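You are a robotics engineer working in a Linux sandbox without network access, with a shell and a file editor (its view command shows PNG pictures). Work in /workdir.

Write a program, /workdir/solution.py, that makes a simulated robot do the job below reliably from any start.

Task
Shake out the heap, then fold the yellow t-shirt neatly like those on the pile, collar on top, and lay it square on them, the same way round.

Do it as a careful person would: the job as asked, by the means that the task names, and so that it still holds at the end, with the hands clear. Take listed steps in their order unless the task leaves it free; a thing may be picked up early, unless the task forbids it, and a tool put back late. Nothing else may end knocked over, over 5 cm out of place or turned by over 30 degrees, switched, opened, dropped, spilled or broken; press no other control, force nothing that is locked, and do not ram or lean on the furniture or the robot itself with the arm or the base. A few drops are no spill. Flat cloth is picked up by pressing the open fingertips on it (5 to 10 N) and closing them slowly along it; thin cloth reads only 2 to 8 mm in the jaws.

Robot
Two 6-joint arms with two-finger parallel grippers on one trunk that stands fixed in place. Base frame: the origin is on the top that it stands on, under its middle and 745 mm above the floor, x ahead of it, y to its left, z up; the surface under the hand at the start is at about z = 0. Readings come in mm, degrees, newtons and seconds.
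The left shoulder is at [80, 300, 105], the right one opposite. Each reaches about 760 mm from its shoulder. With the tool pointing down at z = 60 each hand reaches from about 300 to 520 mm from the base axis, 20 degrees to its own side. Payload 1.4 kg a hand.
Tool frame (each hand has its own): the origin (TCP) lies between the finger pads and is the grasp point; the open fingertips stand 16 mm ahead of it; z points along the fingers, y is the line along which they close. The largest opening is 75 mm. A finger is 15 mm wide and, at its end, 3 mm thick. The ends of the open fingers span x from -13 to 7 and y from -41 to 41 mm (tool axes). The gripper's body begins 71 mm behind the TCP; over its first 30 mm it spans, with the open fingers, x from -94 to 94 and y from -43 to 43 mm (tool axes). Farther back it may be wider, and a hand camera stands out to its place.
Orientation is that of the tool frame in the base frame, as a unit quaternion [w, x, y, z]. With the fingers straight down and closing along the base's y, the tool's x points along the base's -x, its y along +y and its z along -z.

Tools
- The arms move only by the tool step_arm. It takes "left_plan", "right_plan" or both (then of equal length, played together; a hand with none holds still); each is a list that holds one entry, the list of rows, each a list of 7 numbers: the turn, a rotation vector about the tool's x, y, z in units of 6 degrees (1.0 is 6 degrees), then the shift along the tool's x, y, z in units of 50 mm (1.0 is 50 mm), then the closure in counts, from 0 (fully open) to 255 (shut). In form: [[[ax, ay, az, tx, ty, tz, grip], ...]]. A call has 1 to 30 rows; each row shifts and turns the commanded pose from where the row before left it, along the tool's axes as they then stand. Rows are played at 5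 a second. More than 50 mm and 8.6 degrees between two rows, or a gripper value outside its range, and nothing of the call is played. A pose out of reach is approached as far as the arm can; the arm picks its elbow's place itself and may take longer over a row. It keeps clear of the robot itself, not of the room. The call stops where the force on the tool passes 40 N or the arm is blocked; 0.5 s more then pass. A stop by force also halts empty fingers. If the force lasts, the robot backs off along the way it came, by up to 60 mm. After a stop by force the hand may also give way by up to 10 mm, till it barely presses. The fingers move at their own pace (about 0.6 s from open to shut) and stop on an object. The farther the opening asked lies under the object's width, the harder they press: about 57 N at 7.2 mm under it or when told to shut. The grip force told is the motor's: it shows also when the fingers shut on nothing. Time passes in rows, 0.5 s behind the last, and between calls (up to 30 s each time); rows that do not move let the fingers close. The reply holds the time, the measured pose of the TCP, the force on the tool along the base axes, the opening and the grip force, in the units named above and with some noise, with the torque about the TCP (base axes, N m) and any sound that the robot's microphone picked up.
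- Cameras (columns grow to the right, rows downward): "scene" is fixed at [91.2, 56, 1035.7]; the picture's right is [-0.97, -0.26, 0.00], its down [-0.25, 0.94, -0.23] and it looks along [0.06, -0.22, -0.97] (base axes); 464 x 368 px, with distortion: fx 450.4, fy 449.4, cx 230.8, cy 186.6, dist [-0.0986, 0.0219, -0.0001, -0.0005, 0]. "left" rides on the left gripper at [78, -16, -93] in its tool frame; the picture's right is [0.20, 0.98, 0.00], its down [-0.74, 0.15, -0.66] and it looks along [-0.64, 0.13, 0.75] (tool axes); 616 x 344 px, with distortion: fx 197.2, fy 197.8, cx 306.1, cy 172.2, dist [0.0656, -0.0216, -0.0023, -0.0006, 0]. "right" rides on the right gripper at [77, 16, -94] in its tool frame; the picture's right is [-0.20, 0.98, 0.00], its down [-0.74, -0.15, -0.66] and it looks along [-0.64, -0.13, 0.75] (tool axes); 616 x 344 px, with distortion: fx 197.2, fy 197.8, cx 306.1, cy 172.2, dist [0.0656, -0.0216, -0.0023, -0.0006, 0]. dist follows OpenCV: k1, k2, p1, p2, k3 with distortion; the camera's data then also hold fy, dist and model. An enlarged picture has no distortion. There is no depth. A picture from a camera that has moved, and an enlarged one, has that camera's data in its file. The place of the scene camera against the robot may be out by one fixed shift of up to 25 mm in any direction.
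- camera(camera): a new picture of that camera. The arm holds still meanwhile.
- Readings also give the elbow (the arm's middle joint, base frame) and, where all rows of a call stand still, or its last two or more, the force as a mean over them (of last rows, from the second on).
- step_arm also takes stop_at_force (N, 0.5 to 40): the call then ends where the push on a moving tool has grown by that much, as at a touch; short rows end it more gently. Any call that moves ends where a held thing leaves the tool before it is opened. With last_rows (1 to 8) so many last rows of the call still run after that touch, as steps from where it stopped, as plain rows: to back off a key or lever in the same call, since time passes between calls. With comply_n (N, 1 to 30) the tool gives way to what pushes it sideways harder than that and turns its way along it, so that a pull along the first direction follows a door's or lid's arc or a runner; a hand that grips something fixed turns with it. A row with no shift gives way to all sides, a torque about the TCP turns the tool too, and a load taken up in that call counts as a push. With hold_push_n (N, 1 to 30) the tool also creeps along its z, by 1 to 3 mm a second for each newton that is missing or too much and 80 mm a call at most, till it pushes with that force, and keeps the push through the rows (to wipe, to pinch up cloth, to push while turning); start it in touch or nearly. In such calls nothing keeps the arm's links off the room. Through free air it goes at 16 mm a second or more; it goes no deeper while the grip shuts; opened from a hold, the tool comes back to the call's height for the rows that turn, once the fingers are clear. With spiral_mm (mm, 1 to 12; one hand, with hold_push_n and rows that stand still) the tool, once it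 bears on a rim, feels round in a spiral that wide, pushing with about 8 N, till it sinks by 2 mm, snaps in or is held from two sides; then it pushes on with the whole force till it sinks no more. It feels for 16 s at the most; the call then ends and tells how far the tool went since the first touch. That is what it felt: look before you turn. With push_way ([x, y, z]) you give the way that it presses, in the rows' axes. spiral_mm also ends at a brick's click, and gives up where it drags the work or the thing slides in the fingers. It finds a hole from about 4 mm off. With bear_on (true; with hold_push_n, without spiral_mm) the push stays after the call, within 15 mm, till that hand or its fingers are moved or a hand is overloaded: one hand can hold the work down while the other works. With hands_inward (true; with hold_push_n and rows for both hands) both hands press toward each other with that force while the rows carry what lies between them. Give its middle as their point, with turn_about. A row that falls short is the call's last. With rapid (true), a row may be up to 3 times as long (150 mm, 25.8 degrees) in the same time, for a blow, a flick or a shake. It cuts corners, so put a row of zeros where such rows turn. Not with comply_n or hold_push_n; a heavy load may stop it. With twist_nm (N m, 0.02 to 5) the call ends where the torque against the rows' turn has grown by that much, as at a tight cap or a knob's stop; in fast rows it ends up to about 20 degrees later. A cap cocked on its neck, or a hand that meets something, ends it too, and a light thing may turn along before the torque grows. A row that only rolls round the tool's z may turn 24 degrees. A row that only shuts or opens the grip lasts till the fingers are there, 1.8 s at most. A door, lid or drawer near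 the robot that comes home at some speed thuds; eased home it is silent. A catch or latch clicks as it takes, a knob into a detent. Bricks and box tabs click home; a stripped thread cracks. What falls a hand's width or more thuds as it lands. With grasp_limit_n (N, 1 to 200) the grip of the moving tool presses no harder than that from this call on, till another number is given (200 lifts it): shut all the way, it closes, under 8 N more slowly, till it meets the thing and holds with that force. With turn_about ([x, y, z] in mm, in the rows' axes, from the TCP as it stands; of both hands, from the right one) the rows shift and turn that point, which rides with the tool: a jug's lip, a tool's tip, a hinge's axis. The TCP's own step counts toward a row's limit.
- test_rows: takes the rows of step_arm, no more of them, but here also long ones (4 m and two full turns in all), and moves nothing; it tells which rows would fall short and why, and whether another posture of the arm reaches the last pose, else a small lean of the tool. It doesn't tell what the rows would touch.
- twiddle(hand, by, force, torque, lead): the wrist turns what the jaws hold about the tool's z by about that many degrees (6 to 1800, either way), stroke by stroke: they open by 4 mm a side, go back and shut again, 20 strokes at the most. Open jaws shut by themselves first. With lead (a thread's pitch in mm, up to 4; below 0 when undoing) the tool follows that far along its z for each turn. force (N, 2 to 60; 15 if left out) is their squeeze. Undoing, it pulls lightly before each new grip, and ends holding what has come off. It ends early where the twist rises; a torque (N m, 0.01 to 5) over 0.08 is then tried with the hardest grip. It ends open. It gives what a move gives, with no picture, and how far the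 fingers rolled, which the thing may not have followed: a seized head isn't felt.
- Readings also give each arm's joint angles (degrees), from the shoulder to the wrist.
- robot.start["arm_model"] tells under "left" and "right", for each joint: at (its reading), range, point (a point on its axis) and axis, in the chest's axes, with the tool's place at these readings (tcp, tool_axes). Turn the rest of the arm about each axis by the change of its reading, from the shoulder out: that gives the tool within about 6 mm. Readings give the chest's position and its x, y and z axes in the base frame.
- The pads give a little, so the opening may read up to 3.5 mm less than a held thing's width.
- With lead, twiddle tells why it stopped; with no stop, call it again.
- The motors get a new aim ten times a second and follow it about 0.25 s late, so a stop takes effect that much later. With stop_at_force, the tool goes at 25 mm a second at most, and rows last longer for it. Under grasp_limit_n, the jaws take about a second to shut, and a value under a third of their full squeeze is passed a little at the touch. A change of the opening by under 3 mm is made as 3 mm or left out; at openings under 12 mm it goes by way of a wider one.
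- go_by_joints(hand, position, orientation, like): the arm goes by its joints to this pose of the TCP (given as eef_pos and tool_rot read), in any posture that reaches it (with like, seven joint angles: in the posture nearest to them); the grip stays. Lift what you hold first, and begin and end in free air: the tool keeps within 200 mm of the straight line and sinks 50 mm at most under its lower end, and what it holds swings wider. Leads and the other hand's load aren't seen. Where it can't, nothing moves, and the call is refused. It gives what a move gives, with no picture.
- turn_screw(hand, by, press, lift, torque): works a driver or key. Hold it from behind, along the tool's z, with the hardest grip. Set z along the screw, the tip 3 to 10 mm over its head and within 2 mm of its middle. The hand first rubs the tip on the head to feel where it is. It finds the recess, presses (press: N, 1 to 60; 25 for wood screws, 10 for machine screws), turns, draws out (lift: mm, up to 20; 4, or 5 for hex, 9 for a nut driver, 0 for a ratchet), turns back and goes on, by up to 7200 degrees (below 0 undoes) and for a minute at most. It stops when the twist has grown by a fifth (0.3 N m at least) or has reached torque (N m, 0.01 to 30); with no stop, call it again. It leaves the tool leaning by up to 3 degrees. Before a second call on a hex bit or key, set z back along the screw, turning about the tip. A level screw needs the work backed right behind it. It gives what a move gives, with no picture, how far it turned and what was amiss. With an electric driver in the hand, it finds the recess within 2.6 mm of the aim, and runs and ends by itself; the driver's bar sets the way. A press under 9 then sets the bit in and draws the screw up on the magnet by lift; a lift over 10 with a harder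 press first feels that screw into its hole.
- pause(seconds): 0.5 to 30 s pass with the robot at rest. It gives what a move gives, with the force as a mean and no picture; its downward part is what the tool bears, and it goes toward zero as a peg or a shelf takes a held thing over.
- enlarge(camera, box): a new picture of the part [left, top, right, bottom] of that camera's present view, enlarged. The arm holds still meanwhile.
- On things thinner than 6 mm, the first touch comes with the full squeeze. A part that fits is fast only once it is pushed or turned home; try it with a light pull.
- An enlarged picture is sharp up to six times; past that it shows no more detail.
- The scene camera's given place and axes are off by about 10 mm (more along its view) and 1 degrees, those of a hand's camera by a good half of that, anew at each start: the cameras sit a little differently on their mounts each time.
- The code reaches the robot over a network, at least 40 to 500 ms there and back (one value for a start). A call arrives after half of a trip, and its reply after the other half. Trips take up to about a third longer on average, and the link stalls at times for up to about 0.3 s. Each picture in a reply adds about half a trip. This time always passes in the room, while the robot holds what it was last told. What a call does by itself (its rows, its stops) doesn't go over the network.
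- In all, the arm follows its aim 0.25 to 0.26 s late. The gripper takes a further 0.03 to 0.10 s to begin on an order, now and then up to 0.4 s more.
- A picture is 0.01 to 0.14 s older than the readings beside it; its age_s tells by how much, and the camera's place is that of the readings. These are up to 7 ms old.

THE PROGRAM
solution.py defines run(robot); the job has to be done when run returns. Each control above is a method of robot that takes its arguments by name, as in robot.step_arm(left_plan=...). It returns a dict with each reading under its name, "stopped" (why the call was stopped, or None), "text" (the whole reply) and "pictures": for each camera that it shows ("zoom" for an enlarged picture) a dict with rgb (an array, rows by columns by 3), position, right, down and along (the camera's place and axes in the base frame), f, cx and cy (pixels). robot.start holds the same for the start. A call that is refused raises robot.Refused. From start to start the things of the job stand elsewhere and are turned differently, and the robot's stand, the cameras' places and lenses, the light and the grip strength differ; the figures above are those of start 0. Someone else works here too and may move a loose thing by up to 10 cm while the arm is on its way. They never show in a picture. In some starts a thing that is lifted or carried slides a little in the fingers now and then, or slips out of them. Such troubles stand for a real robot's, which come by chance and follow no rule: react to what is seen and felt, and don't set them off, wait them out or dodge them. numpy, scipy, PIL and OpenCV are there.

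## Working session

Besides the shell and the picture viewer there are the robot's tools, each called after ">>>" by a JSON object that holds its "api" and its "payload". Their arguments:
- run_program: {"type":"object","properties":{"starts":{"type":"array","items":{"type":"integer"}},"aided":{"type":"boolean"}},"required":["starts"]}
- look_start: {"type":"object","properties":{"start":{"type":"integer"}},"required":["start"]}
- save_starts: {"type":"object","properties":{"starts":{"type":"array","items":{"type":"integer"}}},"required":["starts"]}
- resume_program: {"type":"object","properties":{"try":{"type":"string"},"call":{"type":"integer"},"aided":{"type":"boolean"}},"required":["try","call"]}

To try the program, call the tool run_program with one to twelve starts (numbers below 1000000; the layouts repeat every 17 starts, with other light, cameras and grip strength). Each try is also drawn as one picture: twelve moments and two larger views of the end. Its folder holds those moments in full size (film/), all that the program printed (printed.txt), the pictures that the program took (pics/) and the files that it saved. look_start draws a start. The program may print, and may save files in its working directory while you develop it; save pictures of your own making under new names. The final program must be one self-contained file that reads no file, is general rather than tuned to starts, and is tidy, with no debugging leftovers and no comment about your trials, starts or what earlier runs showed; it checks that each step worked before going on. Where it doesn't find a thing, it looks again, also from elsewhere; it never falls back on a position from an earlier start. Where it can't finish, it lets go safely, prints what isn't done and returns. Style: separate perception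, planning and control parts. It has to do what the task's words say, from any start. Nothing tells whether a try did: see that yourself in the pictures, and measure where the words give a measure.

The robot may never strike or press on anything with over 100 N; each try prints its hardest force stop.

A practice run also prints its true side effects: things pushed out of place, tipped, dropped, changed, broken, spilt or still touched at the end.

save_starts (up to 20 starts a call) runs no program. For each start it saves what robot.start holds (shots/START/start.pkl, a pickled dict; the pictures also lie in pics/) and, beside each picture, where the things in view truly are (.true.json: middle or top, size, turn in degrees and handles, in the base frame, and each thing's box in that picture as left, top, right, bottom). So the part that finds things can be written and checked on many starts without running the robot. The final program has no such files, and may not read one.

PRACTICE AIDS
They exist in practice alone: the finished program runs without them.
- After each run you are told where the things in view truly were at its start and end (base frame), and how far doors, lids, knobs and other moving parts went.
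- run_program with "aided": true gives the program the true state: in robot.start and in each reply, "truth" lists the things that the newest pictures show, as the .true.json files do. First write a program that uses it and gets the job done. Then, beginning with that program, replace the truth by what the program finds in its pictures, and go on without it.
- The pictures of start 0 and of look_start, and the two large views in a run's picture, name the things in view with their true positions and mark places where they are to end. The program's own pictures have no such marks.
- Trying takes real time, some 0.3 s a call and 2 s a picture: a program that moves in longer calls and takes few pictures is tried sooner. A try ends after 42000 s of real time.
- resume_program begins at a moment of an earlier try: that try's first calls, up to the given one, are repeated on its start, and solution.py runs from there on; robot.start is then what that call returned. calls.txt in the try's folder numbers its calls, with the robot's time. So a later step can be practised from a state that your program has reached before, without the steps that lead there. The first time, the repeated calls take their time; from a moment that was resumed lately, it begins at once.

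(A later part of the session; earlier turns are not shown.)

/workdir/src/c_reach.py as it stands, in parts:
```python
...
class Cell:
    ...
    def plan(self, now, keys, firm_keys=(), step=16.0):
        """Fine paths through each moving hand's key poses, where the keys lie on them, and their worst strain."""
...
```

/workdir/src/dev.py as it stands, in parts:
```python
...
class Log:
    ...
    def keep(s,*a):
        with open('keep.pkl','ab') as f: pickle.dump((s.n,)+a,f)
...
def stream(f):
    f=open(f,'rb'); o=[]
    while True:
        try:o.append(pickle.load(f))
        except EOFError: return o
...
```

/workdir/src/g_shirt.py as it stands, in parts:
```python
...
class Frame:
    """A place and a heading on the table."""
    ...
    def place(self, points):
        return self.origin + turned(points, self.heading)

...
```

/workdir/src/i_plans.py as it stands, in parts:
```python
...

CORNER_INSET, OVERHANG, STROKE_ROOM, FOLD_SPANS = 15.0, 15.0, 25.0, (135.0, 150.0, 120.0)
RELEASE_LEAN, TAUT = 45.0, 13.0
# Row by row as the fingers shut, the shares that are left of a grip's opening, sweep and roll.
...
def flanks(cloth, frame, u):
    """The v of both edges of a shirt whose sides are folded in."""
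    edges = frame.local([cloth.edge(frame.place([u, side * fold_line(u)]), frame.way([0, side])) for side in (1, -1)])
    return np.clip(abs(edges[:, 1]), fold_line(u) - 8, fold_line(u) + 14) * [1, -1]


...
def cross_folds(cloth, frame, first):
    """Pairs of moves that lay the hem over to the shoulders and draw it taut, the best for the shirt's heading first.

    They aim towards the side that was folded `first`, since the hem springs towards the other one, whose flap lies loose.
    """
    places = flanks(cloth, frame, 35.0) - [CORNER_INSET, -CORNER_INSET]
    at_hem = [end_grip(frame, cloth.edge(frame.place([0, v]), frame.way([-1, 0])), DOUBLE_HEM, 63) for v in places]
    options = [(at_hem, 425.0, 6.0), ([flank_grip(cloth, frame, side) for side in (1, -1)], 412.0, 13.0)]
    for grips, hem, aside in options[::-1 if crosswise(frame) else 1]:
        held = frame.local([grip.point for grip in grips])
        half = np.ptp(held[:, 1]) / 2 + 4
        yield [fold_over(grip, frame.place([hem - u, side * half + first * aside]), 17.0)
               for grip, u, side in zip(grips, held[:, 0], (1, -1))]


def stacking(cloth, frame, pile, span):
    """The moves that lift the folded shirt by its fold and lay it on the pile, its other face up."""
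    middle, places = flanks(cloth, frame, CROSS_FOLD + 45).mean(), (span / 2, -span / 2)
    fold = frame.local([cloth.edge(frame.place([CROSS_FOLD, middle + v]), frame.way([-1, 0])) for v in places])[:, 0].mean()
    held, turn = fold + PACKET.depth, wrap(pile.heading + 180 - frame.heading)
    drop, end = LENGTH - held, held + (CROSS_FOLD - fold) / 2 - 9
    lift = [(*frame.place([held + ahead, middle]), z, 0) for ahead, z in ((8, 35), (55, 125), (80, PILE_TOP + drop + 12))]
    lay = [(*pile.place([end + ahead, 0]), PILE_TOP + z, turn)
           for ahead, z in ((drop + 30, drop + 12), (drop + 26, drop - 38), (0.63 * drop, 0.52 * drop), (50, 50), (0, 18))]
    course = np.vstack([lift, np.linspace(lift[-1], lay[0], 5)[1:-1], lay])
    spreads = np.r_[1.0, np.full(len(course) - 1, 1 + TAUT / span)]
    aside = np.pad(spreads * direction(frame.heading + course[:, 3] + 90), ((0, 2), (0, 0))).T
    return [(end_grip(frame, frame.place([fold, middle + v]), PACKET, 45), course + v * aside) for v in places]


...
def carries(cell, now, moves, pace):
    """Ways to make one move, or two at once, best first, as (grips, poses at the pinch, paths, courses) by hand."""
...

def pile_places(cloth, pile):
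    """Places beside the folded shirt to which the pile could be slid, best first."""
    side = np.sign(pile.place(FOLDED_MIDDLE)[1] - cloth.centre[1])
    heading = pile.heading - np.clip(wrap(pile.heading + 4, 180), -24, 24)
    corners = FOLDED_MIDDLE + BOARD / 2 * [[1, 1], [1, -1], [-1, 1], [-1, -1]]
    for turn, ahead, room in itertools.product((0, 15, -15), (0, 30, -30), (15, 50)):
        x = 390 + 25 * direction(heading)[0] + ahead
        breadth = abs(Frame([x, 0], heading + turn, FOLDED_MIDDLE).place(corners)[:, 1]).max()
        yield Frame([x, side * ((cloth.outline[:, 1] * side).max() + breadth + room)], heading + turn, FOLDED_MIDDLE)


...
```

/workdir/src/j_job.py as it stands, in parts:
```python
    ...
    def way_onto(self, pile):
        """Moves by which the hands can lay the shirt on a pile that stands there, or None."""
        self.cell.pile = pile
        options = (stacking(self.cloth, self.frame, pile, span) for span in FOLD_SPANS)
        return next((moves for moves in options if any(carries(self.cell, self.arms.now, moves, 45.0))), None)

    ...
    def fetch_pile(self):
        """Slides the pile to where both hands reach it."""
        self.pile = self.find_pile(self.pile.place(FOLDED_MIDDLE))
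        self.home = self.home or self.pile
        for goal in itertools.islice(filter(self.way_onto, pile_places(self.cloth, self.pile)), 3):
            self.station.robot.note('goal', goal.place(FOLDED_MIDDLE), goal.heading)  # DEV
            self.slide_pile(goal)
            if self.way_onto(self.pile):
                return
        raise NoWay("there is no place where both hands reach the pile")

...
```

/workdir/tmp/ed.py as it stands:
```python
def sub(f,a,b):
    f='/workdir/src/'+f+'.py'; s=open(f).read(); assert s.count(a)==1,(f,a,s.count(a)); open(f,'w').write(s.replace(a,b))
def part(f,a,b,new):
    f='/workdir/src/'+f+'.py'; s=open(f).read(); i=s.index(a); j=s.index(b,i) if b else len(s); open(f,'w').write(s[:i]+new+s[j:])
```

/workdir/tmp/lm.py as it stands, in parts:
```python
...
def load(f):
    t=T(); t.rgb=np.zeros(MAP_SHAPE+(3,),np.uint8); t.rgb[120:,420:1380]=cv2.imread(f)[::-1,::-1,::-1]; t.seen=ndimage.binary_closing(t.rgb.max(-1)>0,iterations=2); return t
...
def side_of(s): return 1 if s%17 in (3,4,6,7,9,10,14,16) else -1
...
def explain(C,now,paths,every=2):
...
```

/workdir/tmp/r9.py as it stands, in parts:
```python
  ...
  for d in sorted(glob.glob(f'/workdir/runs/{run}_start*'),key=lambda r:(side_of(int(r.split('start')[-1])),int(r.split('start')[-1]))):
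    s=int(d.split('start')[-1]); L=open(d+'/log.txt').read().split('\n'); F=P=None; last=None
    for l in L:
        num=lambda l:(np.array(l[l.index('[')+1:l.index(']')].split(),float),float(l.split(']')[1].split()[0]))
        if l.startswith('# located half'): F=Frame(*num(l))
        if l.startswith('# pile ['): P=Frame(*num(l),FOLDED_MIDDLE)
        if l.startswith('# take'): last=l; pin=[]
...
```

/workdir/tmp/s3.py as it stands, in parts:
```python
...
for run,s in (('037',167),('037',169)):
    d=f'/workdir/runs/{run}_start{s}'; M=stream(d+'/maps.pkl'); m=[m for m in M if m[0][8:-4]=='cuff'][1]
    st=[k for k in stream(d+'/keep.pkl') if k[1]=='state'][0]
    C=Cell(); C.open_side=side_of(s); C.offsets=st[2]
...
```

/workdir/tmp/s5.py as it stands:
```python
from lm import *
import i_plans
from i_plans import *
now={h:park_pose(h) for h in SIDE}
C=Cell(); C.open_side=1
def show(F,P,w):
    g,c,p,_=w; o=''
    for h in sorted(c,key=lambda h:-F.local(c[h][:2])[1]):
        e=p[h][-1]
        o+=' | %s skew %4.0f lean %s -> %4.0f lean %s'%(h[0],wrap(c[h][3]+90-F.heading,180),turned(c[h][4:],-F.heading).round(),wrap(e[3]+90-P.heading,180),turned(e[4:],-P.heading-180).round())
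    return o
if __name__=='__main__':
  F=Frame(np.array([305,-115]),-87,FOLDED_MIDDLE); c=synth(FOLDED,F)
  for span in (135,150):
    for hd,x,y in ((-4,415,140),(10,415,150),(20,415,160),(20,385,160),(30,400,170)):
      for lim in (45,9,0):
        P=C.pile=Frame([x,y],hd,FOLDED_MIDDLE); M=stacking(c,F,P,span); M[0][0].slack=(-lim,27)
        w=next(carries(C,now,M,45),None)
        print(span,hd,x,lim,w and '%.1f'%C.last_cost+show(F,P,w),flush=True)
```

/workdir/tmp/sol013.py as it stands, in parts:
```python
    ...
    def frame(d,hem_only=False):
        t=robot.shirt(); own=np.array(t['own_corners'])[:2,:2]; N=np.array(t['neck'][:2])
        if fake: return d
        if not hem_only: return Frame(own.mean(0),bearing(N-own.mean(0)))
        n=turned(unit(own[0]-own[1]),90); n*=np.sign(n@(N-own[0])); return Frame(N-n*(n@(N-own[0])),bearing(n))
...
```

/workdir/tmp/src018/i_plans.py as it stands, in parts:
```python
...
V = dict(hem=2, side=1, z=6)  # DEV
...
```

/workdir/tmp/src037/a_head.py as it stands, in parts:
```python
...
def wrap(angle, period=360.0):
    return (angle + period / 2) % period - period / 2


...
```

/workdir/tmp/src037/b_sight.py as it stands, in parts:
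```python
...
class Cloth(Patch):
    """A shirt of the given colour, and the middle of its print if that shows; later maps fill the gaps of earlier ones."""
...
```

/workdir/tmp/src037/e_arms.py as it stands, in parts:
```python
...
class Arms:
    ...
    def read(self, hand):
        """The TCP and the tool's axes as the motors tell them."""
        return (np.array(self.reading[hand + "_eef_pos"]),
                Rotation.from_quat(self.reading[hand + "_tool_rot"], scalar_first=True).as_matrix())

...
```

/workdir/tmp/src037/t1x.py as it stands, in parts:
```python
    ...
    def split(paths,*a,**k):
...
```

```bash
cd /workdir/tmp; cat > e47.py <<'EOF'
from ed import *
sub('i_plans','CORNER_INSET, OVERHANG, STROKE_ROOM, FOLD_SPANS = 15.0, 15.0, 25.0, (135.0, 150.0, 120.0)\nRELEASE_LEAN, TAUT = 45.0, 13.0',
'''CORNER_INSET, OVERHANG, STROKE_ROOM, RELEASE_LEAN, TAUT = 15.0, 15.0, 25.0, 45.0, 13.0
# Ways to hold the folded shirt, best first: the hands' span, and how far the hand may turn on the side that was folded first
# and on the other. A hand that pinches aslant shifts the two halves against each other.
HOLDS = ((135, 9, 9), (144, 9, 9), (144, 27, 0), (144, 18, 9), (144, 27, 9), (135, 27, 18), (135, 45, 45), (150, 45, 45), (120, 45, 45))''')
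sub('i_plans','def stacking(cloth, frame, pile, span):','def stacking(cloth, frame, first, pile, hold):')
sub('i_plans','''    middle, places = flanks(cloth, frame, CROSS_FOLD + 45).mean(), (span / 2, -span / 2)
''','''    span, *slacks = hold
    middle, places = flanks(cloth, frame, CROSS_FOLD + 45).mean(), (first * span / 2, -first * span / 2)
''')
sub('i_plans','PACKET, 45), course + v * aside) for v in places]','PACKET, slack), course + v * aside) for v, slack in zip(places, slacks)]')
sub('j_job','options = (stacking(self.cloth, self.frame, pile, span) for span in FOLD_SPANS)',"options = (stacking(self.cloth, self.frame, self.first_side, pile, hold) for hold in HOLDS)\n        options = (stacking(self.cloth, self.frame, self.first_side, pile, hold) for hold in HOLDS if hold not in V.get('skip', ()))  # DEV")
sub('i_plans','''def pile_places(cloth, pile):
    """Places beside the folded shirt to which the pile could be slid, best first."""''','''def pile_places(cloth, frame, pile):
    """Places beside the folded shirt to which the pile could be slid, best first; it is turned to spare the hands some turning."""''')
sub('i_plans','''    heading = pile.heading - np.clip(wrap(pile.heading + 4, 180), -24, 24)
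''','''    square = pile.heading - wrap(pile.heading, 180)
    heading = pile.heading + np.clip(square + np.clip(wrap(frame.heading + 180 - square), -8, 20) - pile.heading, -24, 24)
''')
sub('j_job','pile_places(self.cloth, self.pile)','pile_places(self.cloth, self.frame, self.pile)')
sub('i_plans','''412.0, 13.0)]
''','''412.0, 13.0)]
    options[1] = options[1][:2] + (V.get('aside', 13.0),)  # DEV
''')
EOF
python e47.py; cat > s7.py <<'EOF'
from s5 import *
import re
for run,ss in (('037',(156,157,159,160,162,167,169,153,154,158,165)),('029',(139,143,145,146,150,136,137))):
  for s in ss:
    d=f'/workdir/runs/{run}_start{s}'; L=open(d+'/log.txt').read().split('\n'); num=lambda l:(np.array(l[l.index('[')+1:l.index(']')].split(),float),float(l.split(']')[1].split()[0]))
    F=Frame(*num([l for l in L if l.startswith('# located half')][0])); home=Frame(*num([l for l in L if l.startswith('# pile [')][0]),FOLDED_MIDDLE)
    c=Cloth([load(d+'/'+[m for m in stream(d+'/maps.pkl') if m[0][8:-4]=='half'][0][0])]); C.open_side=side_of(s); C.offsets=[k for k in stream(d+'/keep.pkl') if k[1]=='state'][1][2]
    t=time.time(); P=C.pile=next(pile_places(c,F,home))
    for hold in HOLDS:
        w=next(carries(C,now,stacking(c,F,-1,P,hold),45),None)
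        if w: break
    print(s,F.place(FOLDED_MIDDLE).round(),round(F.heading),P.place(FOLDED_MIDDLE).round(),round(P.heading),hold,w and '%.1f'%C.last_cost+show(F,P,w),round(time.time()-t),flush=True)
EOF
python s7.py
```

```text
156 [ 305. -118.] -90 [414. 157.] 18 (144, 27, 0) 11.6 | r skew    0 lean [14.  4.] ->    9 lean [-46. -19.] | l skew   27 lean [-7. 46.] ->  -18 lean [-39.  34.] 10
157 [ 310. -109.] -93 [413. 168.] 20 (144, 27, 0) 11.2 | r skew    0 lean [14.  4.] ->    9 lean [-46. -19.] | l skew   27 lean [-7. 46.] ->  -18 lean [-39.  34.] 18
159 [ 339. -105.] -80 [413. 179.] 20 (135, 27, 18) 9.4 | r skew  -18 lean [20. 15.] ->   36 lean [-40.  25.] | l skew    9 lean [ 7. 46.] ->   -9 lean [-11.  46.] 38
160 [ 281. -117.] -86 [413. 165.] 20 (144, 27, 9) 9.1 | r skew   -9 lean [15.  2.] ->    9 lean [-46. -19.] | l skew   27 lean [-3. 39.] ->  -18 lean [-39.  34.] 7
162 [ 336. -116.] -89 [415. 144.] 10 (144, 9, 9) 10.7 | r skew   -9 lean [16. 10.] ->   36 lean [-40.  25.] | l skew    9 lean [ 7. 46.] ->  -18 lean [-19.  52.] 4
167 [ 315. -105.] -85 [413. 175.] 20 (144, 27, 0) 10.8 | r skew    0 lean [14.  4.] ->    9 lean [-46. -19.] | l skew   18 lean [ 0. 46.] ->   -9 lean [-29.  33.] 13
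169 [299. -93.] -88 [414. 187.] 17 (135, 27, 18) 9.7 | r skew  -18 lean [20. 15.] ->   27 lean [-50.  24.] | l skew   27 lean [-3. 39.] ->  -18 lean [-19.  52.] 17
153 [488.  25.] 6 [ 365. -205.] -174 (135, 9, 9) 9.3 | l skew   -9 lean [  9. -38.] ->   27 lean [  4. -47.] | r skew    9 lean [12. 14.] ->  -27 lean [13. 25.] 1
154 [446. -31.] -6 [ 365. -257.] -182 (135, 9, 9) 11.3 | l skew   -9 lean [  9. -38.] ->   -9 lean [ 29. -49.] | r skew    9 lean [12. 14.] ->  -27 lean [13. 25.] 0
158 [432. -20.] -10 [ 365. -263.] -188 (120, 45, 45) 11.9 | l skew   -9 lean [  9. -38.] ->   -9 lean [ 29. -49.] | r skew    9 lean [12. 14.] ->  -27 lean [ 9. 18.] 83
165 [464.  -9.] 6 [ 365. -243.] 186 (135, 9, 9) 9.9 | l skew   -9 lean [  9. -38.] ->   36 lean [-13. -64.] | r skew    9 lean [12. 14.] ->   -9 lean [18.  1.] 0
139 [ 329. -112.] -83 [414. 171.] 19 (144, 9, 9) 9.9 | r skew   -9 lean [16. 10.] ->    9 lean [-46. -19.] | l skew    9 lean [ 7. 46.] ->   -0 lean [-34.  36.] 7
143 [ 325. -112.] -85 [413. 383.] 20 (120, 45, 45) None 38
145 [ 311. -118.] -86 [415. 144.] 9 (144, 27, 0) 11.6 | r skew    0 lean [14.  4.] ->   18 lean [-42. -26.] | l skew   18 lean [ 0. 46.] ->   -9 lean [-29.  33.] 1
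146 [ 316. -121.] -86 [413. 369.] 20 (120, 45, 45) None 36
150 [ 306. -105.] -94 [413. 178.] 20 (144, 27, 0) 12.4 | r skew    9 lean [14.  6.] ->    9 lean [-46. -19.] | l skew   27 lean [-7. 46.] ->  -27 lean [-21.  33.] 19
136 [422.  -4.] 3 [ 365. -227.] -177 (135, 9, 9) 10.1 | l skew    0 lean [ 14. -36.] ->   -9 lean [ 11. -46.] | r skew    9 lean [12. 14.] ->  -27 lean [13. 25.] 0
137 [428. -22.] -10 [ 365. -258.] -183 (135, 9, 9) 11.5 | l skew   -9 lean [  9. -38.] ->   -9 lean [ 29. -49.] | r skew    9 lean [12. 14.] ->  -27 lean [13. 25.] 0
```

```bash
cd /workdir/tmp; python - <<'EOF'
from ed import *
sub('i_plans','np.clip(wrap(frame.heading + 180 - square), -8, 20)','np.clip(wrap(frame.heading + 180 - square) / 4 - 4, -20, 20)')
EOF
cat > s8.py <<'EOF'
from s5 import *
run,s,hold='037',int(sys.argv[1]),eval(sys.argv[2])
d=f'/workdir/runs/{run}_start{s}'; L=open(d+'/log.txt').read().split('\n'); num=lambda l:(np.array(l[l.index('[')+1:l.index(']')].split(),float),float(l.split(']')[1].split()[0]))
F=Frame(*num([l for l in L if l.startswith('# located half')][0])); home=Frame(*num([l for l in L if l.startswith('# pile [')][0]),FOLDED_MIDDLE)
c=Cloth([load(d+'/'+[m for m in stream(d+'/maps.pkl') if m[0][8:-4]=='half'][0][0])]); C.open_side=side_of(s); C.offsets=[k for k in stream(d+'/keep.pkl') if k[1]=='state'][1][2]
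P=C.pile=next(pile_places(c,F,home)); orig=C.rows; n=[0]
def rows(now,keys,firm,pace,tp):
    r=orig(now,keys,firm,pace,tp)
    if r is None and n[0]<2:
        n[0]+=1; p,marks,st=C.plan(now,keys,firm,16.); print('strain',round(st,2),marks); explain(C,now,p,2)
    return r
C.rows=rows; print(bool(next(carries(C,now,stacking(c,F,-1,P,hold),45),None)))
EOF
python s8.py 159 144,27,9; python s8.py 169 144,27,0;  python s8.py 157 144,9,9
```

```text
strain 1.43 [ 0  3 10 18 26 34 42 50 54 61 67 71]
0  [399, -15, 16, 20, -14, -20] j4:14 rm14 cl20 | [245, -42, 16, 172, 34, -19] j6:27 rm61 cl9 | 43 [7, 7]
50  [564, 151, 264, -90, 18, -64] j4:17 rm2 cl19 | [504, 293, 263, 98, 73, 68] j3:27 rm-1 cl114 | 20 [7, 8]
52  [562, 150, 239, -91, 16, -64] j5:17 rm6 cl14 | [502, 292, 238, 99, 75, 65] j3:33 rm1 cl93 | 23 [7, 8]
70  [369, 83, 92, -105, 15, -13] j4:39 rm67 cl53 | [310, 219, 88, 101, 47, 32] j5:44 rm34 cl35 | 29 [9, 4]
strain 2.33 [ 0  3 10 18 26 34 42 50 54 61 67 71]
0  [397, -16, 16, 20, -6, -18] j4:23 rm24 cl25 | [244, -43, 16, 2, 36, -14] j4:37 rm63 cl8 | 32 [7, 6]
50  [569, 157, 264, -78, 19, -70] j5:12 rm2 cl7 | [501, 297, 263, -47, 92, 27] j3:14 rm-3 cl103 | 15 [7, 8]
52  [568, 157, 239, -79, 14, -77] j5:3 rm8 cl-6 | [499, 296, 238, -46, 93, 29] j3:35 rm2 cl111 | 16 [6, 8]
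54  [566, 157, 214, -80, 15, -69] j5:11 rm9 cl-3 | [497, 295, 212, -45, 84, 30] j3:38 rm3 cl113 | 17 [6, 8]
56  [540, 148, 199, -81, 8, -70] j5:9 rm8 cl-2 | [471, 285, 197, -43, 77, 31] j5:40 rm12 cl102 | 21 [7, 8]
70  [378, 91, 91, -88, -12, -50] j4:26 rm58 cl17 | [307, 224, 87, -35, 62, 19] j5:28 rm50 cl30 | 28 [7, 8]
False
strain 2.42 [ 0  3 10 19 27 35 43 51 55 63 69 73]
0  [374, -8, 16, 11, -17, -18] j4:13 rm18 cl21 | [218, -12, 16, 155, 27, -28] j4:11 rm55 cl6 | 41 [9, 3]
6  [377, -37, 90, 8, -9, -21] j4:9 rm11 cl88 | [218, -41, 90, 157, 5, 37] j6:22 rm33 cl-6 | 70 [7, 7]
50  [560, 142, 269, -90, 18, -64] j4:15 rm1 cl21 | [503, 285, 268, 95, 72, 69] j3:37 rm3 cl106 | 17 [7, 8]
52  [563, 151, 256, -94, 15, -63] j4:7 rm-2 cl11 | [512, 296, 255, 93, 73, 70] j3:25 rm-1 cl99 | 16 [7, 8]
54  [561, 150, 231, -95, 12, -64] j4:7 rm-0 cl3 | [510, 295, 230, 94, 75, 65] j3:29 rm-0 cl80 | 21 [7, 8]
56  [548, 147, 212, -96, 7, -64] j4:3 rm1 cl0 | [497, 291, 210, 94, 72, 67] j3:47 rm8 cl60 | 22 [0, 4]
72  [362, 91, 92, -108, 17, -8] j4:38 rm65 cl51 | [311, 231, 87, 98, 48, 35] j5:45 rm37 cl35 | 31 [7, 8]
False
strain 2.21 [ 0  3 10 18 26 34 42 50 54 61 67 71]
0  [378, -40, 16, 24, 24, -5] j6:46 rm55 cl34 | [234, -28, 16, 159, 29, -26] j4:18 rm68 cl9 | 32 [7, 7]
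6  [380, -68, 90, 20, -4, -27] j4:23 rm20 cl88 | [230, -57, 90, 157, 14, 27] j6:21 rm34 cl-4 | 37 [7, 7]
18  [382, -121, 264, 6, 15, -52] j4:41 rm18 cl67 | [226, -112, 264, 151, -3, 83] j5:-2 rm17 cl2 | 50 [7, 8]
50  [560, 134, 263, -86, 12, -75] j5:6 rm1 cl1 | [508, 275, 262, 96, 85, 63] j3:35 rm2 cl110 | 21 [7, 7]
52  [558, 133, 238, -88, 12, -70] j5:11 rm5 cl4 | [506, 274, 237, 96, 81, 59] j3:41 rm5 cl92 | 21 [7, 8]
56  [530, 124, 199, -92, 13, -67] j5:15 rm29 cl38 | [478, 265, 197, 97, 79, 38] j3:37 rm3 cl84 | 23 [2, 4]
70  [367, 70, 92, -107, 11, -16] j4:37 rm68 cl54 | [313, 209, 88, 99, 48, 30] j5:42 rm37 cl35 | 29 [9, 4]
strain 2.63 [ 0  3 10 18 26 34 42 50 54 61 67 71]
0  [386, -36, 16, 24, -5, -18] j4:28 rm28 cl23 | [233, -29, 16, -12, 32, -21] j4:23 rm69 cl8 | 38 [7, 6]
2  [386, -42, 40, 23, -5, -18] j4:23 rm23 cl45 | [232, -35, 39, -11, 44, 4] j3:37 rm48 cl-3 | 47 [7, 6]
50  [566, 132, 263, -80, 14, -76] j5:5 rm5 cl1 | [506, 280, 262, -52, 97, 23] j5:32 rm2 cl113 | 15 [6, 8]
52  [564, 132, 238, -82, 11, -77] j5:4 rm8 cl-6 | [504, 279, 237, -52, 95, 23] j5:32 rm6 cl112 | 16 [6, 8]
54  [562, 131, 213, -84, 9, -81] j5:-1 rm19 cl-6 | [502, 278, 212, -52, 95, 21] j5:31 rm8 cl101 | 14 [6, 8]
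56  [536, 123, 199, -85, 4, -77] j5:2 rm15 cl-0 | [476, 269, 197, -51, 102, 14] j5:24 rm14 cl63 | 28 [6, 8]
70  [371, 71, 93, -98, -6, -22] j4:19 rm44 cl58 | [311, 214, 88, -51, 56, 16] j6:9 rm48 cl34 | 30 [7, 8]
False
```

```bash
cd /workdir; ls; ls src; wc -l src/*.py
```

```text
pics
runs
shots
solution.py
src
start0
tmp
__pycache__
a_head.py
b_sight.py
c_reach.py
ctl0.py
d_calib.py
dev.py
e_arms.py
f_station.py
g_shirt.py
h_moves.py
i_plans.py
j_job.py
kin.py
resume.py
t1x.py
x_ops.py
    65 src/a_head.py
   177 src/b_sight.py
   342 src/c_reach.py
    41 src/ctl0.py
   157 src/d_calib.py
    89 src/dev.py
   121 src/e_arms.py
   191 src/f_station.py
   140 src/g_shirt.py
   236 src/h_moves.py
   595 src/i_plans.py
   309 src/j_job.py
    30 src/kin.py
    15 src/resume.py
    28 src/t1x.py
    38 src/x_ops.py
  2574 total
```

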